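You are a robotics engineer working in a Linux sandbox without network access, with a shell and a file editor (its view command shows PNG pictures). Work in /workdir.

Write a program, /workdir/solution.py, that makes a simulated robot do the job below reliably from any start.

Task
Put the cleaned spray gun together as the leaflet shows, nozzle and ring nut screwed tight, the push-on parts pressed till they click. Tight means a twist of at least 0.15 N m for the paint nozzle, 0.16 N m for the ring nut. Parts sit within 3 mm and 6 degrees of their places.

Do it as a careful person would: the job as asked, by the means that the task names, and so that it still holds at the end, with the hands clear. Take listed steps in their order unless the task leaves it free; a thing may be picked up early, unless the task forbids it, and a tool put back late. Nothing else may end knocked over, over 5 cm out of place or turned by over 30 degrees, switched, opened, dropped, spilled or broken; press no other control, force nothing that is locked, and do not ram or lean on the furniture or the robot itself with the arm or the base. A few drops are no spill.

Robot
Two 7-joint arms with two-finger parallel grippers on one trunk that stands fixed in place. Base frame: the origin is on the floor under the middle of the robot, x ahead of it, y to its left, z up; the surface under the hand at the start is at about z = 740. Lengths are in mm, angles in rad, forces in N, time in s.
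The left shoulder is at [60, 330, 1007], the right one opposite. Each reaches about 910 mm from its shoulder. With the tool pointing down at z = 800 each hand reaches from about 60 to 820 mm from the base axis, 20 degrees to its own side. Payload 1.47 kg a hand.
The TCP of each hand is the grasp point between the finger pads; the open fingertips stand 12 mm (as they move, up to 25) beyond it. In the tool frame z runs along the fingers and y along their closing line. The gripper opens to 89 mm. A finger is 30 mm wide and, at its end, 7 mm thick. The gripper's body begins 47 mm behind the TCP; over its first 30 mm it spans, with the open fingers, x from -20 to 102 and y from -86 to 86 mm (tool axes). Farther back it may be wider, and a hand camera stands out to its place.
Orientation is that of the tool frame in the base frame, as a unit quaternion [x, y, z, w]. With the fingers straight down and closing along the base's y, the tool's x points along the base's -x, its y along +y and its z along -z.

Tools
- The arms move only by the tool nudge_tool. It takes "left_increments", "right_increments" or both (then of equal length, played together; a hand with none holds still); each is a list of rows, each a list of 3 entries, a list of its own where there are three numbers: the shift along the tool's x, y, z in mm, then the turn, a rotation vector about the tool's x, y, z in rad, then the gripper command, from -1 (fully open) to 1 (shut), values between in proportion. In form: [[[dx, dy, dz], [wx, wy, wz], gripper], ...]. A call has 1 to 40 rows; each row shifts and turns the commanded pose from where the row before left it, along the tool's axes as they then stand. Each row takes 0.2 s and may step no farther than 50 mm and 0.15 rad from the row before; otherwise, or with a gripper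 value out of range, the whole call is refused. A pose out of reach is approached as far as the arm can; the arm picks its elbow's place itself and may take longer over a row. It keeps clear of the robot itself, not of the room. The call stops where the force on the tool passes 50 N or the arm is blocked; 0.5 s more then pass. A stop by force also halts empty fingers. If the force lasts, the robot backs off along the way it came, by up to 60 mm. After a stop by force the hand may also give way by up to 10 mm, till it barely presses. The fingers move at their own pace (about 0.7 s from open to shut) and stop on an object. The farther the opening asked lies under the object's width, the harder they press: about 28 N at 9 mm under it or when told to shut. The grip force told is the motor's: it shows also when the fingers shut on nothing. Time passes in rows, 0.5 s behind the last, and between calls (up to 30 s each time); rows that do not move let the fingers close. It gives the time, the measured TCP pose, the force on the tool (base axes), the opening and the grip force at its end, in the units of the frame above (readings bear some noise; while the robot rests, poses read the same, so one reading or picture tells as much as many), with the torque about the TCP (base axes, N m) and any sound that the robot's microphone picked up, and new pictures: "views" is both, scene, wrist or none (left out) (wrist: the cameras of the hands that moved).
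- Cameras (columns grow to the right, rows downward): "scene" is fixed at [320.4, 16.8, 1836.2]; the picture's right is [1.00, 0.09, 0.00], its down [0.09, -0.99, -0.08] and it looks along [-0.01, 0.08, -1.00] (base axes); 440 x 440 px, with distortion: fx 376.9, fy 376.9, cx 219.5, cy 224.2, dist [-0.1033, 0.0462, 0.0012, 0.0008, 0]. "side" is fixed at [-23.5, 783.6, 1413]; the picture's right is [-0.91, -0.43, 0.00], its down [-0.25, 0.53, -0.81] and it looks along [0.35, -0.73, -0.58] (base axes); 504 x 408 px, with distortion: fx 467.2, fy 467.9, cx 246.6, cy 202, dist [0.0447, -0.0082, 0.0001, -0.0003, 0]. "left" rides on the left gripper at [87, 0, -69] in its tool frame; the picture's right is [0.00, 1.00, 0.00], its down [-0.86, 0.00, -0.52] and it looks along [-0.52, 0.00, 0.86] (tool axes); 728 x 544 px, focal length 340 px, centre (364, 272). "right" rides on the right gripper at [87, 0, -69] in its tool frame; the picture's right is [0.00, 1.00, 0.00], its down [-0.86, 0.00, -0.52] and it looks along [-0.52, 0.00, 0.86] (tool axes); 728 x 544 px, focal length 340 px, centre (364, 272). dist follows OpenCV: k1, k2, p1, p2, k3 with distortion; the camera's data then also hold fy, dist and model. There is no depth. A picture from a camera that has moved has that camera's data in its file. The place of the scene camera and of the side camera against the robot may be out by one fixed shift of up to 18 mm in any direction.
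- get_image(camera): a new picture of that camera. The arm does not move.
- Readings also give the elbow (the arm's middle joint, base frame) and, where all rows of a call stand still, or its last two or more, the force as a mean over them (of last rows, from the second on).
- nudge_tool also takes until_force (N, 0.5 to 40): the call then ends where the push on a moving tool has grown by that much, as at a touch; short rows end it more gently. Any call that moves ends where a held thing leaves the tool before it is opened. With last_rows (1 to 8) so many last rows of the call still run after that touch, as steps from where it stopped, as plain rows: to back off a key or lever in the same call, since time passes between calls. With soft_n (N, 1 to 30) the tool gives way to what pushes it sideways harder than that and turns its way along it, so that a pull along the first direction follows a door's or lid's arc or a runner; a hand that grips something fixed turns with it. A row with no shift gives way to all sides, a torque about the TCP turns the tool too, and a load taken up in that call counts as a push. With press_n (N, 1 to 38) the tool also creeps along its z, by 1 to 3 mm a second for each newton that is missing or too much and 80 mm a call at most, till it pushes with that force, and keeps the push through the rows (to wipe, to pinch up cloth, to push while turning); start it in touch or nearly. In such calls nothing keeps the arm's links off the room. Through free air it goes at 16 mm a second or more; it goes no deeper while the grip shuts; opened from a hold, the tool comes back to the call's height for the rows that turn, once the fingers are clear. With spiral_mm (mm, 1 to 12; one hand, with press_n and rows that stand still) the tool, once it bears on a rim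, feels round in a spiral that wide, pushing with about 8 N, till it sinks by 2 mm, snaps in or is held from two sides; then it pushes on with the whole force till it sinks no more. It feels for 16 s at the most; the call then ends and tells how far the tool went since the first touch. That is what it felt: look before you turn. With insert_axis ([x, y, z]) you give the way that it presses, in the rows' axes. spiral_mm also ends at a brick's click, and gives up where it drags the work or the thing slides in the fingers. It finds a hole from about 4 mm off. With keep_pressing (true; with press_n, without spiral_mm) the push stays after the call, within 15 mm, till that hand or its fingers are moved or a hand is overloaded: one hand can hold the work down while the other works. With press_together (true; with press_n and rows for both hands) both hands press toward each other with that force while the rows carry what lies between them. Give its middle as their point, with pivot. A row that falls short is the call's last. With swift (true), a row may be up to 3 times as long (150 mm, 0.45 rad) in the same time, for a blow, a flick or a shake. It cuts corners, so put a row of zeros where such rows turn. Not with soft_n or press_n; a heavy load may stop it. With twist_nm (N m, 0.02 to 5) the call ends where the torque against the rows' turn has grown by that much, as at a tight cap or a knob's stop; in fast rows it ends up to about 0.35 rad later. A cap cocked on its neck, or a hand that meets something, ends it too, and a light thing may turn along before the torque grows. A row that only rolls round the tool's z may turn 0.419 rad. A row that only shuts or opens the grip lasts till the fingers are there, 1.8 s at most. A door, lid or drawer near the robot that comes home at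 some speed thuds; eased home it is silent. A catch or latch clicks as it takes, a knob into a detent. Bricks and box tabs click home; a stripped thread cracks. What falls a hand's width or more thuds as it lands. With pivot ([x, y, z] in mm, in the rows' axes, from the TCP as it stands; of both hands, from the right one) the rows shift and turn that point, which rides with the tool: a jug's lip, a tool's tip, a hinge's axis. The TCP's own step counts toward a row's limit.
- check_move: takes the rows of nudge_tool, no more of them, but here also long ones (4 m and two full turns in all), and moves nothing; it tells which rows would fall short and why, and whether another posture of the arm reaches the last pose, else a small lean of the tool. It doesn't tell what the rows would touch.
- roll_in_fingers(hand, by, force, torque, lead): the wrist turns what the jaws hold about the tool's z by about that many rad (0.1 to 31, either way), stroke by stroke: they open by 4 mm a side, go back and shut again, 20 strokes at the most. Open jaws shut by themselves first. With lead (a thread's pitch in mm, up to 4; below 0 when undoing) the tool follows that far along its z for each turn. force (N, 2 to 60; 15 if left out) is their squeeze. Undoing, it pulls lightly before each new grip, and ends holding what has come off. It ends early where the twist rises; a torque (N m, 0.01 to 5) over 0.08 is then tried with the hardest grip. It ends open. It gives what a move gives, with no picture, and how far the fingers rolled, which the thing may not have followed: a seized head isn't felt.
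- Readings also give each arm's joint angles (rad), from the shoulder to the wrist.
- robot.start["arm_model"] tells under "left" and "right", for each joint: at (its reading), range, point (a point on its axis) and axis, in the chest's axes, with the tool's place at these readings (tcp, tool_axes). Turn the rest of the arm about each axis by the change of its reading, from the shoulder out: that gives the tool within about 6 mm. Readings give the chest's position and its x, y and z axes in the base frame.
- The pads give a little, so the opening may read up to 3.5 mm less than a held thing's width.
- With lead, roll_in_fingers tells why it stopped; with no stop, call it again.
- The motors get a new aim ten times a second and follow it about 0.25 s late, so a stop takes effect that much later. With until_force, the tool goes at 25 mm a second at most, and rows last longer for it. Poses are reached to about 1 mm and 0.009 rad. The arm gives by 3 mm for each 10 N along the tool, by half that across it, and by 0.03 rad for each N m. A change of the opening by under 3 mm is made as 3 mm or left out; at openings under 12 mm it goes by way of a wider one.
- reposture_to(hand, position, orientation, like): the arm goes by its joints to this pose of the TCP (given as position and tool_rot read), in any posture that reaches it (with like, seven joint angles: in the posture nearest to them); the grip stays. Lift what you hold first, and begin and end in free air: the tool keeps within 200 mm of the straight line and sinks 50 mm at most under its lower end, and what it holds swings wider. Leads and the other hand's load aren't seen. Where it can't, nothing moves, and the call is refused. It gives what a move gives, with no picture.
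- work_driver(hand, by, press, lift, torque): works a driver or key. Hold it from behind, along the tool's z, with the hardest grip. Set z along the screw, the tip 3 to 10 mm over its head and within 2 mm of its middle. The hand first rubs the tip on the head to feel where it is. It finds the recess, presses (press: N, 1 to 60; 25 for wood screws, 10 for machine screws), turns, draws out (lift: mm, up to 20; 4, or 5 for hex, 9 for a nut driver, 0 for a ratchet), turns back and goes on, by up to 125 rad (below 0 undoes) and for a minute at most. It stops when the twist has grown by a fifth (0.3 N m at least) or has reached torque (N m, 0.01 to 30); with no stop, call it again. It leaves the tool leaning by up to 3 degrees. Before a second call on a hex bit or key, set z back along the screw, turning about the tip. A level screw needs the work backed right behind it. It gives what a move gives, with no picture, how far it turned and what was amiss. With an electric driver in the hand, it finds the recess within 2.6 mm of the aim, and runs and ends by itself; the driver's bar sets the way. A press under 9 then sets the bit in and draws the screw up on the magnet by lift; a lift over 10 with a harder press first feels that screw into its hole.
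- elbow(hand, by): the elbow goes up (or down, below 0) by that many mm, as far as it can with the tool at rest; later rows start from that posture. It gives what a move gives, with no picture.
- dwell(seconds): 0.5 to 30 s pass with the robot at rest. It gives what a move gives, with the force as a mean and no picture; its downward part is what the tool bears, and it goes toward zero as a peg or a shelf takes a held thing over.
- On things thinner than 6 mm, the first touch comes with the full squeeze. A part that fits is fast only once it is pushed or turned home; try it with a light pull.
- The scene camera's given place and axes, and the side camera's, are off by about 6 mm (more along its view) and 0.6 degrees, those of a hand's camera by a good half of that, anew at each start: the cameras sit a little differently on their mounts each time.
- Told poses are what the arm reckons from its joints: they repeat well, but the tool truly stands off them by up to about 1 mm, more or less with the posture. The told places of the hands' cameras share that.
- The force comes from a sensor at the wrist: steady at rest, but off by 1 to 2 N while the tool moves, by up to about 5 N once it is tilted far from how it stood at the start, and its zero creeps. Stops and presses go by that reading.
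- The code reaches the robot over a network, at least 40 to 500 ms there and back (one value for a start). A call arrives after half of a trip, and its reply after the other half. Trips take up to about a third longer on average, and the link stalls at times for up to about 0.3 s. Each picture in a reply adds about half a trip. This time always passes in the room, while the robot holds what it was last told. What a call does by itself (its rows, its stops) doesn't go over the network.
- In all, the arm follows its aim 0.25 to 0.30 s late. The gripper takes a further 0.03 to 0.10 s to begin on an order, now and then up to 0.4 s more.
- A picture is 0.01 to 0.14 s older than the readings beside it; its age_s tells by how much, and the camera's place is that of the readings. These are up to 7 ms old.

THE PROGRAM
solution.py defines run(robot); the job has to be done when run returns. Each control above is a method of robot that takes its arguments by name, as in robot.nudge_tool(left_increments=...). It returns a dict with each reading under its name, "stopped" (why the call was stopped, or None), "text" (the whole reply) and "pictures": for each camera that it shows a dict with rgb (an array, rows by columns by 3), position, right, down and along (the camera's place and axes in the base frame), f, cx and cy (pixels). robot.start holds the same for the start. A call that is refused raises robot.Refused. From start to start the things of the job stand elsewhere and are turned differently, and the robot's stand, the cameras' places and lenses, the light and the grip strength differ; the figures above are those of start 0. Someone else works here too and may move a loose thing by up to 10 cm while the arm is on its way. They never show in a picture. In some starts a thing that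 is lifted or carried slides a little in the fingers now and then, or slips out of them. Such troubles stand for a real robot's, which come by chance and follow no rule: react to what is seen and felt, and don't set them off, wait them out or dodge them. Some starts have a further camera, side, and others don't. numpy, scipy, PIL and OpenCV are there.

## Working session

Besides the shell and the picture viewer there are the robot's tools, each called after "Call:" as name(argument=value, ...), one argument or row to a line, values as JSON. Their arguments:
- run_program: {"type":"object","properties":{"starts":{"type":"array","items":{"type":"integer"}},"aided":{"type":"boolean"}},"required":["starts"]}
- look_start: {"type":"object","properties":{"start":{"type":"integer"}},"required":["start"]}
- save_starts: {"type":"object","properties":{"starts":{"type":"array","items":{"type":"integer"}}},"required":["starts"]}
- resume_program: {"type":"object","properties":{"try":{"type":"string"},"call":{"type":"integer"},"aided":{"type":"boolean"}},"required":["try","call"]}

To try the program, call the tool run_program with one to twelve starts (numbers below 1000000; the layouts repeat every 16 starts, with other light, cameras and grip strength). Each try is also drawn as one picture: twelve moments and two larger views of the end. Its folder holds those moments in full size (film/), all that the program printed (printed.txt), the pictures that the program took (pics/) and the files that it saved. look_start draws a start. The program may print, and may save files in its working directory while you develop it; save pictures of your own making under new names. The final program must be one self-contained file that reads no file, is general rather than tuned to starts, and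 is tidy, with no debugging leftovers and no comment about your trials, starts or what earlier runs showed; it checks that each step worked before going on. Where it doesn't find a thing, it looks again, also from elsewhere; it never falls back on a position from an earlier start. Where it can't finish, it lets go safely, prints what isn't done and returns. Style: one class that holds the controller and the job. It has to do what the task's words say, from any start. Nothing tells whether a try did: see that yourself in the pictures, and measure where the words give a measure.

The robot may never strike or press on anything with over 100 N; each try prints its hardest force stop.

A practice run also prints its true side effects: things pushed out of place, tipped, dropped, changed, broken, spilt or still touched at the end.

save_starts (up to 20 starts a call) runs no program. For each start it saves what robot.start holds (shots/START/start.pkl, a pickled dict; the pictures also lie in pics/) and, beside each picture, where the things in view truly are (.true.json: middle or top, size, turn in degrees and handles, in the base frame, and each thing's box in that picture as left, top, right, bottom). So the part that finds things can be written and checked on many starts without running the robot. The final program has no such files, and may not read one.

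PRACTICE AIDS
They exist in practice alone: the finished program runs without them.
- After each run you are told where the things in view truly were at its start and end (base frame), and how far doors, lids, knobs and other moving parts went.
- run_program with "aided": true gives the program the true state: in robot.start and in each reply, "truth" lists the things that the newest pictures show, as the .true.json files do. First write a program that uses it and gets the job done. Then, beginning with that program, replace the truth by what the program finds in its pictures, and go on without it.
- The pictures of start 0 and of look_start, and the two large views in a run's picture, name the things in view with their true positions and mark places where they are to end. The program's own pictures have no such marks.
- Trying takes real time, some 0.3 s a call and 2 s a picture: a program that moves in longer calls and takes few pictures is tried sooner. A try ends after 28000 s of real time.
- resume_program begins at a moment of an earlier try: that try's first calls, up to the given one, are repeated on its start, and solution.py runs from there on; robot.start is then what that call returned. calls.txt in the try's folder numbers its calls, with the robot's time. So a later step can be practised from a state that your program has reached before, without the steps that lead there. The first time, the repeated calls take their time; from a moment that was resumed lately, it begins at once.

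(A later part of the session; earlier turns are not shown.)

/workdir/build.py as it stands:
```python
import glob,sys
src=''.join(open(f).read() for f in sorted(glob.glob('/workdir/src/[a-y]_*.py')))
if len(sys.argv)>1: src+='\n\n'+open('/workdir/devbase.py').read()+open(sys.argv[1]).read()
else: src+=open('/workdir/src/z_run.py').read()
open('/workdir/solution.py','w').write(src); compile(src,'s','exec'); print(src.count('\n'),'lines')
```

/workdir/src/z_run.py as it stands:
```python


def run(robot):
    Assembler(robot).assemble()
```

```bash
cd /workdir && wc -l src/*.py devbase.py build.py && cat src/a_geometry.py src/b_models.py
```

```text
  284 src/a_geometry.py
  147 src/b_models.py
  244 src/c_vision.py
   88 src/d_grasps.py
  146 src/e_controller.py
   34 src/f_bench.py
   94 src/g_finding.py
  144 src/h_planning.py
  269 src/i_handling.py
   80 src/j_job.py
    4 src/z_run.py
   46 devbase.py
    5 build.py
 1585 total
import heapq
from functools import lru_cache
from itertools import combinations, islice, product
from typing import NamedTuple

import cv2
import numpy as np
from scipy.optimize import least_squares
from scipy.spatial.transform import Rotation

inv = np.linalg.inv
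norm = np.linalg.norm
radians = np.radians
UP = np.array([0.0, 0.0, 1.0])
HANDS = ("left", "right")
OPEN = 88.8
HOVER = 60.0        # how far short of a grasp the hand stops to look
RETREAT = 45.0      # how far it draws back from a part
HIGH = 970.0        # a height of the TCP at which it clears the gun
LOOKING = 0.54      # the lean at which its camera looks straight down
ATTEMPTS = 10


# ---------------------------------------------------------------- poses

def frame(position=(0, 0, 0), turn=(0, 0, 0)):
    """A 4 x 4 pose from a position and a rotation vector."""
    pose = np.eye(4)
    pose[:3, :3] = Rotation.from_rotvec(np.array(turn, float)).as_matrix()
    pose[:3, 3] = position
    return pose


def apply(pose, points):
    return np.asarray(points, float) @ pose[:3, :3].T + pose[:3, 3]


def turn_of(pose):
    return Rotation.from_matrix(pose[:3, :3]).as_rotvec()


def shifted(pose, by):
    return frame(by) @ pose


def backed(tool, by):
    return tool @ frame((0, 0, -by))


def raised(pose, height):
    return shifted(pose, max(height - pose[2, 3], 0) * UP)


def wrap(angle, period=2 * np.pi):
    return (angle + period / 2) % period - period / 2


def angle_between(a, b):
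    return np.arctan2(norm(np.cross(a, b)), np.dot(a, b))


def swing(a, b):
    """The shortest rotation vector that takes direction a to direction b."""
    axis = np.cross(a, b)
    if norm(axis) < 1e-9:
        return np.array([angle_between(a, b), 0.0, 0.0])
    return axis / norm(axis) * angle_between(a, b)


def onto(pose, goal):
    """The smallest motion that puts a pose's origin and z axis on those of the goal."""
    return frame(goal[:3, 3], swing(pose[:3, 2], goal[:3, 2])) @ frame(-pose[:3, 3])


def pointing_down(position, azimuth, lean=0.0):
    """A tool pose with the camera on the side of the azimuth; a positive lean raises the camera."""
    return frame(position, (0, 0, azimuth)) @ frame(turn=(np.pi, 0, 0)) @ frame(turn=(0, lean, 0))


def lean_and_azimuth(tool):
    lean = swing(-UP, tool[:3, 2])
    side = (frame(turn=-lean) @ tool)[:3, 0]
    return lean, np.arctan2(side[1], side[0])


# ---------------------------------------------------------------- solids
# A shape is a list of solids, each (kind, pose, figures).

def turned(*profile, at=np.eye(4)):
    """A solid of revolution; its (radius, height) corners run out along the foot and up the outside."""
    return "turned", at, np.array(profile, float)


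def block(low, high, at=np.eye(4)):
    return "block", at, np.sort(np.array([low, high], float), 0)


def rod(radius, low, high, at=np.eye(4)):
    return turned((0, low), (radius, low), (radius, high), (0, high), at=at)


def placed(shape, pose):
    return [(kind, pose @ at, figures) for kind, at, figures in shape]


def turned_edges(profile, eye, step):
    """Corner circles and side contours: points, tangents, outward offsets and whether they bound the view."""
    runs = np.roll(profile, -1, 0) - profile
    normals = np.stack([runs[:, 1], -runs[:, 0]], 1) / norm(runs, axis=1)[:, None]
    for (r, z), run, normal, before in zip(profile, runs, normals, np.roll(normals, 1, 0)):
        if r > 0:
            a = np.linspace(0, 2 * np.pi, int(2 * np.pi * r / step) + 4, endpoint=False)
            radial = np.stack([np.cos(a), np.sin(a), 0 * a], 1)
            points = r * radial + z * UP
            faces = [n[0] * radial + n[1] * UP for n in (normal, before)]
            facing = [((eye - points) * face).sum(1) for face in faces]
            yield points, np.cross(UP, radial), faces[0] + faces[1], facing[0] * facing[1] < 0
        count = int(norm(run) / step)
        if run[1] > 0 and count:
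            grazing = (r - normal[1] * (eye[2] - z) / normal[0]) / max(norm(eye[:2]), 1e-6)
            for side in (-1, 1) if abs(grazing) < 1 else ():
                a = np.arctan2(eye[1], eye[0]) + side * np.arccos(grazing)
                plane = np.array([[np.cos(a), np.sin(a), 0], UP])
                along = (np.arange(count)[:, None] + 0.5) / count
                yield (((r, z) + along * run) @ plane, np.tile(run @ plane / norm(run), (count, 1)),
                       np.tile(normal @ plane, (count, 1)), np.ones(count, bool))


def block_edges(corners, eye, step):
    axes = np.eye(3)
    for i, j, k in ((0, 1, 2), (1, 2, 0), (2, 0, 1)):
        count = int(np.ptp(corners[:, i]) / step)
        for a, b in ((0, 0), (0, 1), (1, 0), (1, 1)):
            points = np.outer(np.linspace(*corners[:, i], count + 2)[1:-1], axes[i])
            points += corners[a, j] * axes[j] + corners[b, k] * axes[k]
            faces = (2 * a - 1) * axes[j], (2 * b - 1) * axes[k]
            yield (points, np.tile(axes[i], (count, 1)), np.tile(faces[0] + faces[1], (count, 1)),
                   ((eye - points) @ faces[0]) * ((eye - points) @ faces[1]) < 0)


def hidden(shape, points, eye):
    """Which of the points the shape hides from the eye."""
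    hit = np.zeros(len(points), bool)
    for kind, at, figures in shape:
        start = (points - at[:3, 3]) @ at[:3, :3]
        ray = (eye - points) @ at[:3, :3]
        with np.errstate(all="ignore"):
            t = (bounds(kind, figures)[:, None] - start) / ray
            enter, leave = t.min(0).max(1), t.max(0).min(1)
            boxed = (leave > np.maximum(enter, 0)) & (enter < 1)
            if kind == "block" or not boxed.any():
                hit |= boxed
                continue
            a, b, c = [(p[:, :2] * q[:, :2]).sum(1) for p, q in ((ray, ray), (ray, start), (start, start))]
            for (r0, z0), (r1, z1) in zip(figures, np.roll(figures, -1, 0)):
                if z0 == z1:
                    t = (z0 - start[:, 2]) / ray[:, 2]
                    radius = np.sqrt(a * t * t + 2 * b * t + c)
                    hit |= (t > 0) & (t < 1) & ((radius - r0) * (radius - r1) < 0)
                elif r0 or r1:
                    slope = (r1 - r0) / (z1 - z0)
                    u, v = r0 + slope * (start[:, 2] - z0), slope * ray[:, 2]
                    root = np.sqrt((b - u * v) ** 2 - (a - v * v) * (c - u * u))
                    for t in (u * v - b + np.array([-root, root])) / (a - v * v):
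                        z = start[:, 2] + t * ray[:, 2]
                        hit |= (t > 0) & (t < 1) & ((z - z0) * (z - z1) < 0)
    return hit


def edges(shape, eye, step):
    """The shape's edges as seen from the eye: points, tangents and whether they are contours."""
    found = []
    for kind, at, figures in shape:
        local_eye = (eye - at[:3, 3]) @ at[:3, :3]
        for points, tangents, outward, contour in (turned_edges if kind == "turned" else block_edges)(
                figures, local_eye, step):
            found.append((apply(at, points), tangents @ at[:3, :3].T, outward @ at[:3, :3].T, contour))
    points, tangents, outward, contour = map(np.concatenate, zip(*found))
    seen = ~hidden(shape, points + 0.1 * outward, eye)
    return points[seen], tangents[seen], contour[seen]


def bounds(kind, figures):
    if kind == "block":
        return figures
    radius = figures[:, 0].max()
    return np.array([[-radius, -radius, figures[:, 1].min()], [radius, radius, figures[:, 1].max()]])


def packed(shape):
    """A shape as arrays for quick distances: axes, middles, half sizes, roundness and half extents."""
    limits = np.array([bounds(kind, figures) for kind, _, figures in shape])
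    poses = np.array([at for _, at, _ in shape])
    axes, halves = poses[:, :3, :3], (limits[:, 1] - limits[:, 0]) / 2
    return (axes, np.einsum("nij,nj->ni", axes, limits.mean(1)) + poses[:, :3, 3], halves,
            [kind == "turned" for kind, _, _ in shape], np.einsum("nij,nj->ni", abs(axes), halves))


def distances(solids, points, limit):
    """How near each point comes to packed solids, up to a limit; turned ones count as full cylinders."""
    axes, middles, halves, rounded, extents = solids
    points = np.ascontiguousarray(points.T)
    low, high = points.min(1) - limit, points.max(1) + limit
    nearest = np.full(points.shape[1], float(limit))
    for i in np.flatnonzero(((middles + extents > low) & (middles - extents < high)).all(1)):
        gaps = abs(axes[i].T @ (points - middles[i][:, None]))
        if rounded[i]:
            gaps[1] = np.sqrt(gaps[0] ** 2 + gaps[1] ** 2)
        gaps = (gaps - halves[i][:, None])[int(rounded[i]):]
        nearest = np.minimum(nearest, np.sqrt((np.maximum(gaps, 0) ** 2).sum(0)) + np.minimum(gaps.max(0), 0))
    return nearest


def hull(shape, margin=0.0):
    """The shape, grown by a margin, with each turned solid as a stack of full cylinders."""
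    solids = []
    for kind, at, figures in shape:
        if kind == "block":
            solids.append(block(figures[0] - margin, figures[1] + margin, at))
        else:
            solids += [rod(max(r0, r1) + margin, z0 - margin, z1 + margin, at)
                       for (r0, z0), (r1, z1) in zip(figures, figures[1:]) if z1 > z0]
    return solids


def surface(shape, step):
    """Points all over the shape's outside."""
    found = []
    for kind, at, figures in shape:
        low, high = bounds(kind, figures)
        axes = [np.linspace(a, b, int(np.ceil((b - a) / step)) + 1) for a, b in zip(low, high)]
        points = np.stack(np.meshgrid(*axes), -1).reshape(-1, 3)
        points = points[((points == low) | (points == high)).any(1)]
        if kind == "turned":
            points[:, :2] *= (high[0] / np.maximum(norm(points[:, :2], axis=1), high[0]))[:, None]
        found.append(apply(at, points))
    return np.vstack(found)


# ---------------------------------------------------------------- the hand

def fingertip(width):
    """How far the fingertips stand beyond the TCP; they swing on links of 55 mm."""
    return np.sqrt(55.0 ** 2 - (width / 2 - 8.9) ** 2) - 30.0


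def fingers(width, margin=0.0):
    """Pads, their backs and the links, in the tool frame."""
    tip, pad = fingertip(width), width / 2
    blocks = [((-15, pad, tip - 46), (15, pad + 8, tip)), ((-12, pad, tip - 46), (12, pad + 15, tip - 8)),
              ((-16, pad - 6, -50), (16, pad + 24, tip - 40)), ((-8, pad, -80), (8, 0.75 * pad + 56, tip - 58))]
    return [block(np.subtract(low, margin), np.add(high, margin), frame(turn=(0, 0, side)))
            for low, high in blocks for side in (0, np.pi)]


MOUNT = frame((86.75, 0, -69.45), (0, -0.5435, 0)) @ frame(turn=(0, 0, np.pi / 2))
HAND = [block((-23, -54, -75), (38, 54, -47)), block((-38, -52, -175), (40, 52, -75)),
        block((-58, -18, -124), (-30, 18, -79)), block((40, -6, -128), (90, 6, -92)),
        block((-14, -14, -28), (14, 14, 0), frame((87, 0, -69), (0, -0.543, 0))),
        rod(58, -250, -165), rod(125, -300, -195)]


@lru_cache(None)
def hand_points(width):
    """Points on the fingers, their links, the gripper's body and the wrist, each with a margin for its coarseness."""
    return ((surface(fingers(width)[:4], 6), 0), (surface(fingers(width)[4:], 8), 1),
            (surface(HAND[:5], 11), 2), (surface(HAND[5:], 30), 5))


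def clearance(solids, tools, width, limit=8.0):
    """How near the hand comes to packed solids at any of the poses, up to a limit."""
    for tool in tools:
        for points, margin in hand_points(round(width)):
            limit = min(limit, distances(solids, apply(tool, points), limit + margin).min() - margin)
            if limit < 0:
                return limit
    return limit


def fingertip_edges(width):
    """Points along the edges of the finger ends, dense enough for the smallest posts."""
    tip = fingertip(width)
    rim = [(x, tip) for x in np.linspace(-15, 15, 16)] + [(x, tip - z) for x in (-15, 15) for z in range(2, 16, 2)]
    return np.array([(x, side * (width / 2 + y), z) for x, z in rim for y in (0, 4, 8) for side in (-1, 1)])


# ---------------------------------------------------------------- the gun, its bench and its parts
# Gun frame: on the table under the barrel, z up the barrel, y from the grip to the filter housing.

TABLE_HEIGHT = 740.0
CUP_AXIS = frame((0, 0, 100), (np.pi / 2, 0, 0))
GUN = [
    turned((0, 24), (20.6, 24), (20.6, 125), (11, 125), (11, 134.4), (10.4, 135), (7.6, 135), (7.6, 106), (0, 106)),
    turned((0, 47), (17, 47), (17, 75), (14.6, 75), (14.6, 84.2), (13.1, 84.2), (13.1, 48), (0, 48),
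           at=frame((0, 60, 0))),
    turned((0, 52.5), (11.9, 52.5), (11.9, 69.8), (4, 69.8), (4, 78.8), (3.1, 79.7), (0, 79.7), at=frame((-56, 0, 0))),
    turned((0, 18), (11, 18), (11, 61.8), (29, 61.8), (32, 65), (32, 71.9), (19.9, 71.9), (19.9, 84), (6.5, 84),
           (5.3, 82.8), (5.3, 70), (0, 70), at=CUP_AXIS),
] + [rod(3.4, 15, 15.5, frame((x, y, 0))) for x in (-33, 33) for y in (-138, 88)]
GUN_REST = [block((-45, -150, 0), (45, 100, 15)), block((-50, -8, 50), (-19, 8, 68)), block((-10, 19, 36), (10, 46, 56)),
            block((-14, -135, 22), (14, -19, 62)), block((-9, -95, 62), (9, -19, 72)),
            block((-7, -154, 35), (7, -135, 49))]
MATS = [block((-185, 115, 0), (120, 320, 6)), block((-180, -335, 0), (95, -205, 6))]
HOLDERS = [block((-165, 190, 0), (-135, 220, 33)), rod(4, 0, 24, frame((-150, 140, 0))),
           rod(13.5, 0, 15, frame((-150, 280, 0))), block((13, -286.3, 0), (83, -268.3, 26))] + [
    block((x + side * inner, y - half, 0), (x + side * inner + side * 4, y + half, top))
    for x, places, inner, half, top in ((-60, (-235, -305), 5.8, 4, 23), (-144, (-263, -280), 11.4, 2, 24.5))
    for y in places for side in (-1, 1)]
SCREWS = [rod(6, 0, 7, frame((x, y, 0))) for xs, ys in (((-177, 112), (123, 312)), ((-172, 87), (-327, -213)))
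          for x in xs for y in ys]
NEIGHBOURS = [block((-180, 455, 0), (85, 545, 8)), block((-3, 462, 0), (73, 538, 75)),
              block((-96, 469, 0), (-34, 531, 37)), block((-164, 481, 0), (-126, 519, 31)),
              block((-190, 595, 0), (90, 900, 20)), block((-190, 685, 0), (90, 900, 200)),
              block((0, 490, 0), (100, 950, 330), frame((140, 0, 0), (0, radians(30), 0))),
              block((200, 490, 0), (350, 950, 100))]
TABLE = [block((-230, -400, -50), (450, 950, 0))]
LEAFLET = [block((0, -210, 0), (3, 210, 302), frame((0, 0, 2), (0, radians(30), 0)))]
LEAFLET_ROOM = [block((-4, -215, 0), (60, 215, 306), frame(turn=(0, radians(30), 0))), block((-5, -215, 0), (198, 215, 3))]


class Part(NamedTuple):
    """A part stands on z = 0 of its own frame, with the end that goes on first at the bottom."""
    shape: list
    seat: np.ndarray    # its pose in the gun frame
    lead: float         # how far over the seat it is clear of the gun,
    guided: float       # and how far over it it may be let go
    width: float        # the diameter that is gripped,
    zone: tuple         # and the heights between which it has it
    ledge: tuple        # the height that the fingers must stay over, and how far to each side of the axis
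    short: float = 0.0  # how far over the seat the fingers meet the gun


PARTS = {
    "fan knob": Part(
        [turned((4.3, 0), (11.9, 0), (11.9, 14.3), (9.6, 16.8), (0, 16.8), (0, 11), (4.3, 11))],
        frame((-56, 0, 70)), lead=10, guided=4, width=23.7, zone=(1, 14), ledge=(2, 4)),
    "air filter": Part(
        [turned((0, 0.3), (11.8, 0.3), (11.8, 3), (11.8, 38.4), (11.8, 41.2), (0, 41.2))],
        frame((0, 60, 50)), lead=35, guided=20, width=23.6, zone=(1, 41), ledge=(29, 10), short=6.5),
    "filter cover": Part(
        [turned((15.3, 0), (18.95, 0), (18.95, 18.65), (17, 20.7), (0, 20.7), (0, 18), (15.3, 18))],
        frame((0, 60, 76)), lead=16, guided=4, width=37.9, zone=(1, 18), ledge=(3, 4)),
    "valve spring": Part(
        [turned((4.7, 0), (6.05, 0), (6.05, 35.6), (4.7, 35.6))],
        frame((0, 0, 105)), lead=30, guided=18, width=12.6, zone=(0, 36), ledge=(24, 10), short=7.5),
    "valve stem": Part(
        [turned((0, 0), (2.5, 0), (3.45, 1), (3.45, 24.2), (6.5, 24.2), (6.5, 32.7), (2.4, 32.7), (2.4, 49), (0, 51))],
        frame((0, 0, 117)), lead=24, guided=10, width=12.8, zone=(24, 33), ledge=(24, 2)),
    "nozzle seal": Part(
        [turned((11.55, 0.9), (12.25, 0.2), (15.25, 0.2), (15.95, 0.9), (15.95, 3.05), (15.25, 3.75), (12.25, 3.75),
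                (11.55, 3.05))],
        frame((0, 0, 125)), lead=44, guided=7, width=31, zone=(0.5, 3.5), ledge=(-3, 14), short=4.5),
    "paint nozzle": Part(
        [turned((11.7, 0), (14.9, 0), (14.9, 13.8), (11.3, 20.3), (10.6, 24.3), (5, 30.3), (5, 40.3), (2.9, 42.2),
                (0, 42.2), (0, 9), (11.7, 9))],
        frame((0, 0, 129)), lead=40, guided=4.7, width=29.4, zone=(0.5, 13.5), ledge=(-5, 14), short=3),
    "air baffle": Part(
        [turned((16.9, 0), (20.35, 0), (20.35, 11.8), (16.9, 11.8))],
        frame((0, 0, 125)), lead=46, guided=2, width=40.9, zone=(0.5, 11.5), ledge=(1.5, 5)),
    "air cap": Part(
        [turned((16, 0), (20.4, 0), (20.4, 3.9), (17.6, 3.9), (17.6, 29.9), (6, 29.9), (6, 26), (16, 26)),
         block((9.4, -3.75, 29.9), (16.2, 3.75, 41.4)), block((-16.2, -3.75, 29.9), (-9.4, 3.75, 41.4))],
        frame((0, 0, 137), (0, 0, np.pi / 2)), lead=34, guided=2.5, width=35.3, zone=(5, 29), ledge=(10, 11)),
    "ring nut": Part(
        [turned((22, 0), (26.65, 0), (26.65, 28.5), (18.35, 28.5), (18.35, 25), (22, 25))],
        frame((0, 0, 116.5)), lead=63, guided=8, width=53.4, zone=(1, 25), ledge=(6, 4), short=6),
    "cup gasket": Part(
        [turned((20.8, 0.4), (28.95, 0.4), (28.95, 4.6), (20.8, 4.6))],
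        CUP_AXIS @ frame((0, 0, 72)), lead=12, guided=8, width=57.9, zone=(0.5, 4.5), ledge=(-4.5, 14), short=5.5),
    "suction tube": Part(
        [turned((3, 0.4), (5.05, 0.4), (5.05, 13.1), (5.05, 16.8), (5.05, 99.6), (3, 99.6))],
        CUP_AXIS @ frame((0, 0, 72)), lead=12, guided=5, width=10.1, zone=(28, 58), ledge=(25, 30)),
    "tube strainer": Part(
        [turned((6.5, 0), (9.5, 0), (10.5, 1), (10.5, 12.5), (10.5, 24.1), (6.5, 28.1), (0, 28.1), (0, 12), (5.5, 12),
                (5.5, 1))],
        CUP_AXIS @ frame((0, 0, 160)), lead=12, guided=4, width=21, zone=(1, 24), ledge=(-20, 4)),
}
PUSH_ON = ("fan knob", "filter cover", "suction tube", "tube strainer")
PITCH = {"paint nozzle": 1.0, "ring nut": 2.0}
TIGHT = 0.22
# Rubber rings go oval in a grip: the opening that just holds each, and the one at which the fingers bear on its face.
RUBBER = {"nozzle seal": (29.3, 25.0), "cup gasket": (56.0, 46.0)}
REVERSIBLE = ("air filter", "valve spring", "nozzle seal", "air baffle", "cup gasket")
DARK_BAND = {"suction tube": 15.0, "tube strainer": 6.0}    # its height; it tells the part's two ends apart
IN_HOLDER = {"nozzle seal": frame((-150, 280, 15)), "cup gasket": frame((48, -274.8, 35), (np.pi / 2, 0, 0)),
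             "suction tube": frame((-60, -220, 22.5), (np.pi / 2, 0, 0)),
             "tube strainer": frame((-144, -260, 24), (np.pi / 2, 0, 0))}
# Ranges of hue, saturation, brightness against the table's, and contrast to the surroundings.
GREY = (-60, 300), (0, 0.35), (0, 9), (0.25, 9)
BRASS = (27, 58), (0.66, 1), (0.25, 9), (0, 9)
TINTS = {"fan knob": ((7, 29), (0.62, 1), (0.5, 9), (0, 9)), "filter cover": ((172, 198), (0.28, 1), (0.1, 9), (0, 9)),
         "nozzle seal": ((-12, 8), (0.58, 1), (0.3, 9), (0, 9)), "air baffle": ((210, 236), (0.42, 1), (0.1, 9), (0, 9)),
         "ring nut": ((-60, 300), (0, 0.4), (0, 0.55), (0, 9)), "cup gasket": ((100, 145), (0.4, 1), (0.1, 9), (0, 9)),
         "tube strainer": ((242, 280), (0.22, 1), (0.15, 9), (0, 9)), "paint nozzle": BRASS, "air cap": BRASS,
         "air filter": GREY, "valve spring": GREY, "valve stem": GREY, "suction tube": GREY}


def length_of(name):
    return max(bounds(kind, figures)[1, 2] for kind, _, figures in PARTS[name].shape)


def middle_of(name, pose):
    return apply(pose, length_of(name) / 2 * UP)


def reversed_pose(name, pose):
    return pose @ frame(length_of(name) * UP, (np.pi, 0, 0))


@lru_cache(None)
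def skin(name):
    """Points all over a part."""
    a = np.linspace(0, 2 * np.pi, 48, endpoint=False)
    found = []
    for solid in PARTS[name].shape:
        if solid[0] == "block":
            found.append(surface([solid], 4))
            continue
        for corner, following in zip(solid[2], np.roll(solid[2], -1, 0)):
            rings = np.linspace(corner, following, int(norm(following - corner) / 4) + 1, endpoint=False)
            found += [np.stack([r * np.cos(a), r * np.sin(a), z + 0 * a], 1) for r, z in rings if r > 0]
    return np.vstack(found)


def rests(name, pose, floor):
    """Whether a part touches a packed floor all round the point under its middle."""
    points = apply(pose, skin(name))
    touching = (points - middle_of(name, pose))[distances(floor, points, 2) < 1.2]
    a = np.linspace(0, 2 * np.pi, 16, endpoint=False)
    slack = 1 + 0.22 * length_of(name) * (abs(pose[2, 2]) < 0.7)
    return len(touching) > 0 and (touching[:, :2] @ [np.cos(a), np.sin(a)]).max(0).min() > -slack
```

```bash
cd /workdir && cat src/c_vision.py src/d_grasps.py
```

```text
# ---------------------------------------------------------------- pictures
# A view is a dict: the picture, the camera's pose, and what may hide things in it.

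def told_pose(picture):
    axes = np.array([picture["right"], picture["down"], picture["along"]]).T
    return frame(picture["position"], Rotation.from_matrix(axes).as_rotvec())


def make_view(picture, offset, correction, width):
    rgb = np.asarray(picture["rgb"], np.float32)
    soft = cv2.GaussianBlur(rgb, (0, 0), 1.0)
    gx, gy = cv2.Sobel(soft, -1, 1, 0) / 8, cv2.Sobel(soft, -1, 0, 1) / 8
    power = (gx * gx + gy * gy).sum(2)
    floor = 1.5 + 2 * np.sqrt(np.median(power))
    lines = np.dstack([(gx * gx - gy * gy).sum(2), 2 * (gx * gy).sum(2)]) / (np.sqrt(power)[..., None] + floor) ** 2
    told = shifted(told_pose(picture), offset)
    tool = told @ inv(MOUNT)
    return dict(rgb=cv2.GaussianBlur(rgb, (0, 0), 0.6), lines=lines.astype(np.float32), floor=floor,
                told=told, pose=told @ correction, tool=tool, fingers=placed(fingers(width, 0.7), tool),
                f=picture["f"], centre=np.array([picture["cx"], picture["cy"]]) - 0.5)


def project(view, points):
    """Pixels and depths of points."""
    local = (points - view["pose"][:3, 3]) @ view["pose"][:3, :3]
    return local[..., :2] / np.maximum(local[..., 2:], 1.0) * view["f"] + view["centre"], local[..., 2]


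def sample(image, pixels):
    flat = pixels.reshape(-1, pixels.shape[-2], 2).astype(np.float32)
    values = cv2.remap(image, flat[..., 0], flat[..., 1], cv2.INTER_LINEAR, borderMode=cv2.BORDER_CONSTANT)
    return values.reshape(pixels.shape[:-1] + image.shape[2:])


def in_sight(view, points, cover=(), border=5):
    pixels, depth = project(view, points)
    size = np.array(view["rgb"].shape[1::-1])
    inside = (pixels > border).all(1) & (pixels < size - border).all(1) & (depth > 20)
    inside[inside] = ~hidden(view["fingers"] + list(cover), points[inside], view["pose"][:3, 3])
    return inside


def outline(view, shape, cover=(), spacing=2.5):
    """The visible edges of a placed shape: points, pixels, normals in the picture and weights."""
    eye = view["pose"][:3, 3]
    points, tangents, contour = edges(shape, eye, spacing * norm(shape[0][1][:3, 3] - eye) / view["f"])
    keep = in_sight(view, points, cover)
    points, tangents, contour = points[keep], tangents[keep], contour[keep]
    pixels, depth = project(view, points)
    along = (project(view, points + 0.1 * tangents)[0] - pixels) * (10 * depth / view["f"])[:, None]
    length = np.maximum(norm(along, axis=1), 1e-9)
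    normals = np.stack([along[:, 1], -along[:, 0]], 1) / length[:, None]
    return points, pixels, normals, np.minimum(length, 1) * np.where(contour, 1.0, 0.4)


def agreement(view, pixels, normals, weights):
    """How well the picture's edges run along the given ones, from -1 to 1."""
    wanted = np.stack([normals[:, 0] ** 2 - normals[:, 1] ** 2, 2 * normals[:, 0] * normals[:, 1]], 1)
    return (sample(view["lines"], pixels) * wanted).sum(-1) @ weights / (weights.sum() + 2)


def best_shift(view, pixels, normals, weights, reach):
    """The shift of an outline, in pixels, that suits the picture best, and the agreement there."""
    steps = np.arange(-reach, reach + 1, 1.0 if reach < 12 else 1.5)
    shifts = np.stack(np.meshgrid(steps, steps), -1).reshape(-1, 2)
    scores = agreement(view, pixels + shifts[:, None], normals, weights)
    return shifts[scores.argmax()], scores.max()


def nearest_edges(view, pixels, normals, reach):
    """For each outline pixel, the offset of the picture's edge along its normal and how clear that edge is."""
    offsets = np.arange(-reach - 1, reach + 1.01, 0.25)
    across = pixels[:, None] + offsets[:, None] * normals[:, None]
    along = normals[:, None, ::-1] * (1, -1)
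    colours = sum(sample(view["rgb"], across + k * along) for k in (-1, 0, 1)) / 3
    slope = norm(colours[:, 6:] - colours[:, :-6], axis=2)
    before, here, after, offsets = slope[:, :-2], slope[:, 1:-1], slope[:, 2:], offsets[4:-4]
    merit = ((here > before) & (here >= after)) * np.sqrt(here) * np.exp(-0.5 * (offsets / (0.6 * reach)) ** 2)
    best = np.arange(len(pixels)), merit.argmax(1)
    bend = np.minimum(before[best] - 2 * here[best] + after[best], -1e-6)
    offset = offsets[best[1]] + 0.25 * np.clip(0.5 * (before[best] - after[best]) / bend, -1, 1)
    return offset, np.clip(here[best] / view["floor"] / 5 - 0.25, 0, 1) * (merit[best] > 0)


def fit(shape, pose, views, leeway, cover=(), reaches=(4, 3, 2, 1.5, 1.5), axes=np.eye(3), expected=None):
    """Move a shape's pose till its edges lie on those in the views.

    leeway: how far, along and about the axes, the pose may plausibly lie from the expected one (mm, rad).
    """
    expected = pose if expected is None else expected
    middle = np.mean([apply(at, bounds(kind, figures).mean(0)) for kind, at, figures in shape[:1]], 0)
    stiffness = 1 / np.array(leeway, float) ** 2
    for reach in reaches:
        centre = apply(pose, middle)
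        rows, misses, weights = [], [], []
        for view in views:
            points, pixels, normals, weight = outline(view, placed(shape, pose), cover)
            if len(points) < 8:
                continue
            offset, clearness = nearest_edges(view, pixels, normals, reach)
            camera = view["pose"][:3, :3]
            depth = project(view, points)[1][:, None]
            pull = (view["f"] * normals @ camera[:, :2].T
                    - np.outer(((pixels - view["centre"]) * normals).sum(1), camera[:, 2])) / depth
            rows.append(np.hstack([pull @ axes, np.cross(points - centre, pull) @ axes]))
            misses.append(offset)
            weights.append(weight * clearness)
        if not rows:
            break
        rows, misses, weights = np.vstack(rows), np.concatenate(misses), np.concatenate(weights)
        gone = np.concatenate([(centre - apply(expected, middle)) @ axes, turn_of(pose @ inv(expected)) @ axes])
        change = np.zeros(6)
        for _ in range(5):
            trust = weights / (1 + ((misses - rows @ change) / (0.3 * reach)) ** 2) / (0.5 + 0.5 * reach)
            change = np.linalg.solve(rows.T @ (rows * trust[:, None]) + np.diag(stiffness),
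                                     rows.T @ (trust * misses) - stiffness * gone)
        pose = frame(centre + axes @ change[:3], axes @ change[3:]) @ shifted(pose, -centre)
    return pose


def support(shape, pose, views, cover=()):
    """The agreement of a placed shape with the views, and how much outline that rests on."""
    total = amount = 0.0
    for view in views:
        _, pixels, normals, weights = outline(view, placed(shape, pose), cover)
        if len(pixels):
            total += agreement(view, pixels, normals, weights) * weights.sum()
            amount += weights.sum()
    return total / max(amount, 1e-9), amount


def slide(shape, pose, view, reach, plane=UP, cover=()):
    """Slide a shape, square to a direction, to where its outline suits the view best."""
    points, pixels, normals, weights = outline(view, placed(shape, pose), cover, 4.0)
    if len(points) < 6:
        return pose, -1.0
    shift, score = best_shift(view, pixels, normals, weights, reach)
    centre, eye = points.mean(0), view["pose"][:3, 3]
    ray = view["pose"][:3, :3] @ np.append((project(view, centre)[0] + shift - view["centre"]) / view["f"], 1)
    return shifted(pose, eye + ray * ((centre - eye) @ plane) / (ray @ plane) - centre), score


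def stand_on_table(shape, guesses, view):
    """The pose on the table, near one of the guesses, that suits a view from above best, and its support."""
    fits = []
    for pose, _ in sorted((slide(shape, guess, view, 30) for guess in guesses), key=lambda item: -item[1])[:4]:
        pose = slide(shape, pose, view, 8)[0]
        pose = fit(shape, pose, [view], (20, 20, 3, 0.01, 0.01, 0.3), reaches=(6, 6, 4, 3, 2))
        fits.append((pose, support(shape, pose, [view])[0]))
    return max(fits, key=lambda item: item[1], default=(None, 0.0))


def sweep(shape, pose, views, reach, cover=()):
    """Slide a shape along the table to where its outline suits all the views best."""
    steps = np.arange(-reach, reach + 0.1, 1.25)
    offsets = np.stack(np.meshgrid(steps, steps, 0), -1).reshape(-1, 3)
    total, amount = np.zeros(len(offsets)), 1e-9
    for view in views:
        points, pixels, normals, weights = outline(view, placed(shape, pose), cover, 4.0)
        if len(points):
            shifts = project(view, points.mean(0) + offsets)[0] - project(view, points.mean(0))[0]
            total += agreement(view, pixels + shifts[:, None], normals, weights) * weights.sum()
            amount += weights.sum()
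    return shifted(pose, offsets[total.argmax()]), total.max() / amount


def onto_level(view, pixels, height):
    """Where the rays through the pixels meet a level plane."""
    rays = np.concatenate([(pixels - view["centre"]) / view["f"], np.ones(np.shape(pixels)[:-1] + (1,))], -1)
    rays, eye = rays @ view["pose"][:3, :3].T, view["pose"][:3, 3]
    return eye + rays * (height - eye[2]) / np.minimum(rays[..., 2:], -1e-3)


def tints(view, table):
    """The picture as hue, saturation, brightness and contrast, against the grey at some points of the table."""
    grey = np.median(sample(view["rgb"], project(view, table)[0]), axis=0)
    hue, saturation, brightness = cv2.split(cv2.cvtColor(view["rgb"] / grey, cv2.COLOR_RGB2HSV))
    pale = brightness * (saturation < 0.25)
    detail = cv2.morphologyEx(brightness, cv2.MORPH_TOPHAT, np.ones((15, 15))) * (pale > 0.6)
    contrast = cv2.dilate(np.maximum(detail, pale - 1.1), np.ones((3, 3)))
    return np.dstack([(hue + 60) % 360 - 60, saturation, brightness, contrast])


def tinted(view, name, pixels):
    """Which of the pixels have a part's colour."""
    low, high = np.transpose(TINTS[name])
    columns, rows = np.clip(np.round(pixels).astype(int), 0, np.array(view["rgb"].shape[1::-1]) - 1).T
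    values = view["tints"][rows, columns]
    return ((values >= low) & (values <= high)).all(1)


def overlap(name, pose, views, cover):
    """How well a part's silhouette coincides with the patch of its colour, from 0 to 1."""
    shape, both, either = placed(PARTS[name].shape, pose), 0, 1
    for view in views:
        corners, eye = project(view, apply(pose, skin(name)))[0], view["pose"][:3, 3]
        spans = [np.linspace(low - 8, high + 8, 30) for low, high in zip(corners.min(0), corners.max(0))]
        pixels = np.stack(np.meshgrid(*spans), -1).reshape(-1, 2)
        pixels = pixels[in_sight(view, onto_level(view, pixels, middle_of(name, pose)[2]), cover)]
        inside, coloured = hidden(shape, onto_level(view, pixels, TABLE_HEIGHT - 5), eye), tinted(view, name, pixels)
        both, either = both + (inside & coloured).sum(), either + (inside | coloured).sum()
    return both / either


def right_way_round(name, pose, views):
    """The pose, reversed if the part's dark band is at the other end."""
    if name not in DARK_BAND:
        return pose
    poses = pose, reversed_pose(name, pose)
    bands = np.array([apply(way, DARK_BAND[name] * UP) for way in poses])
    shade = np.zeros(2)
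    for view in views:
        if in_sight(view, bands).all():
            sight = view["pose"][:3, 3] - bands
            sight -= np.outer(sight @ pose[:3, 2], pose[:3, 2])
            facing = bands + sight / norm(sight, axis=1)[:, None] * PARTS[name].width / 2
            shade += sample(view["rgb"], project(view, facing)[0])[:, 1]
    return poses[shade.argmin()]


def teal_spots(view):
    """The places on the table under the two largest patches of the gun's colour."""
    red, green, blue = view["rgb"].transpose(2, 0, 1)
    teal = ((green > 1.4 * red + 8) & (blue > 1.3 * red + 8) & (green > 0.75 * blue)).astype(np.uint8)
    _, _, stats, centres = cv2.connectedComponentsWithStats(cv2.dilate(teal, np.ones((5, 5), np.uint8)))
    largest = 1 + np.argsort(-stats[1:, cv2.CC_STAT_AREA])[:2]
    return onto_level(view, centres[largest], TABLE_HEIGHT + 70) - 70 * UP


def hand_eye(sightings, gun):
    """The camera's correction and the gun's pose that best explain (told camera, gun as seen) pairs."""
    middle = frame((0, 0, 110))

    def misses(x):
        errors = [inv(gun @ frame(x[6:9], x[9:]) @ middle) @ told @ frame(x[:3], x[3:6]) @ seen @ middle
                  for told, seen in sightings]
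        return np.concatenate([np.append(error[:3, 3], 120 * turn_of(error)) for error in errors]
                              + [0.05 * x[:3], 20 * x[3:6]])

    x = least_squares(misses, np.zeros(12), loss="soft_l1", f_scale=0.3, x_scale=([1] * 3 + [0.01] * 3) * 2).x
    found = gun @ frame(x[6:9], x[9:]) @ middle
    return frame(x[:3], x[3:6]), frame(found[:3, 3], turn_of(found) * UP) @ inv(middle)


# ---------------------------------------------------------------- ways for a part to lie and to be held

@lru_cache(None)
def attitudes(name):
    """Poses about its middle in which a part may lie: on either end, propped on an edge, or on its side."""
    ends = [0] if name in REVERSIBLE else [0, np.pi]
    turns = [frame(turn=tilt) @ frame(turn=(end, 0, 0)) for end in ends
             for tilt in ((0, 0, 0), (0.3, 0, 0), (-0.3, 0, 0), (0, 0.3, 0), (0, -0.3, 0))]
    step = 7.5 if name == "suction tube" else 15
    dips = {"paint nozzle": (0, 0.45), "valve stem": (-0.15, 0.2)}.get(name, (0,))
    turns += [frame(turn=yaw * UP) @ frame(turn=(np.pi / 2 + dip, 0, 0))
              for yaw in radians(np.arange(0, 180 * len(ends), step)) for dip in dips]
    return [turn @ frame(-length_of(name) / 2 * UP) for turn in turns]


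@lru_cache(None)
def holds(name, slant):
    """Poses of a part in the tool frame, its axis slanted towards the camera, firmest first.

    Gives the poses, their firmness (1 is full) and whether the fingers stay over the part's ledge.
    """
    part = PARTS[name]
    sin, cos = np.sin(radians(slant)), np.cos(radians(slant))
    middle = np.mean(part.zone)
    along = np.linspace(*part.zone, 25) - middle
    length = part.zone[1] - part.zone[0]
    across, depth = [grid.reshape(-1, 1) for grid in np.meshgrid(np.arange(-18.0, 19), np.arange(-12, 16.1, 0.5))]
    inside = np.clip(np.minimum(15 - abs(across + along * sin), depth + along * cos - 0.5), 0, 3) / 3
    firmness = np.minimum(inside.mean(1) * length / min(length, 9), 1)
    offside = abs(((across + along * sin) * inside).sum(1)) / np.maximum(inside.sum(1), 1e-9)
    merit = firmness + 0.1 * inside.mean(1) - 0.002 * offside - 0.0005 * depth[:, 0]
    x, z = np.array([(x, 0) for x in range(-15, 16)] + [(x, z) for x in (-15, 15) for z in range(1, 60)]).T
    heights, sideways = middle + (x - across) * sin + (z - depth) * cos, (x - across) * cos - (z - depth) * sin
    over = ((heights >= part.ledge[0]) | (abs(sideways) > part.ledge[1])).all(1)
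    order = [i for i in np.argsort(-merit) if firmness[i] > 0.2]
    poses = np.tile(frame(turn=(0, -radians(slant), 0)) @ frame((0, 0, middle), (np.pi, 0, 0)), (len(order), 1, 1))
    poses[:, 0, 3] += across[order, 0]
    poses[:, 2, 3] += fingertip(part.width) - depth[order, 0]
    return poses, firmness[order], over[order]


def firmest_hold(name, pose, slant, floor, direct):
    """Which of the holds is the firmest that keeps the fingers off the floor and, if direct, off the gun."""
    part = PARTS[name]
    poses, _, over = holds(name, slant)
    allowed = np.flatnonzero(over | (not direct))
    tips = np.vstack([fingertip_edges(part.width), fingertip_edges(part.width + 10)])
    tools = pose @ inv(poses[allowed])
    while len(allowed):
        gaps = distances(floor, apply(tools[0], tips), 2)
        if gaps.min() > 1.2:
            return allowed[0]
        still = distances(floor, apply(tools[0], tips[gaps.argmin()]) + tools[:, :3, 3] - tools[0, :3, 3], 2) > 1.2
        still[0] = False
        allowed, tools = allowed[still], tools[still]
    return None


def spun(pose, step=15):
    """The pose turned about its own axis in steps, beginning with its y level."""
    level = np.cross(UP, pose[:3, 2]) if abs(pose[2, 2]) < 0.995 else np.array([0.0, 1.0, 0.0])
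    first = np.arctan2(-level @ pose[:3, 0], level @ pose[:3, 1])
    return [pose @ frame(turn=(0, 0, first + spin)) for spin in radians(np.arange(0, 360, step))]


def lean_of(tool):
    return np.degrees(angle_between(tool[:3, 2], -UP))


def crowding(room):
    """The cost of passing this near to things."""
    return max(8 - room, 0) ** 2 / 6 if room > 1 else np.inf


def cheapest(options, true_cost):
    """Yield (cost, option) in order of true cost, which is worked out late and is never under the guessed one."""
    queue = [(guess, index, False, option) for index, (guess, option) in enumerate(options)]
    heapq.heapify(queue)
    while queue:
        cost, index, known, option = heapq.heappop(queue)
        if known:
            yield cost, option
            continue
        extra, option = true_cost(option)
        if extra < np.inf:
            heapq.heappush(queue, (cost + extra, index, True, option))
```

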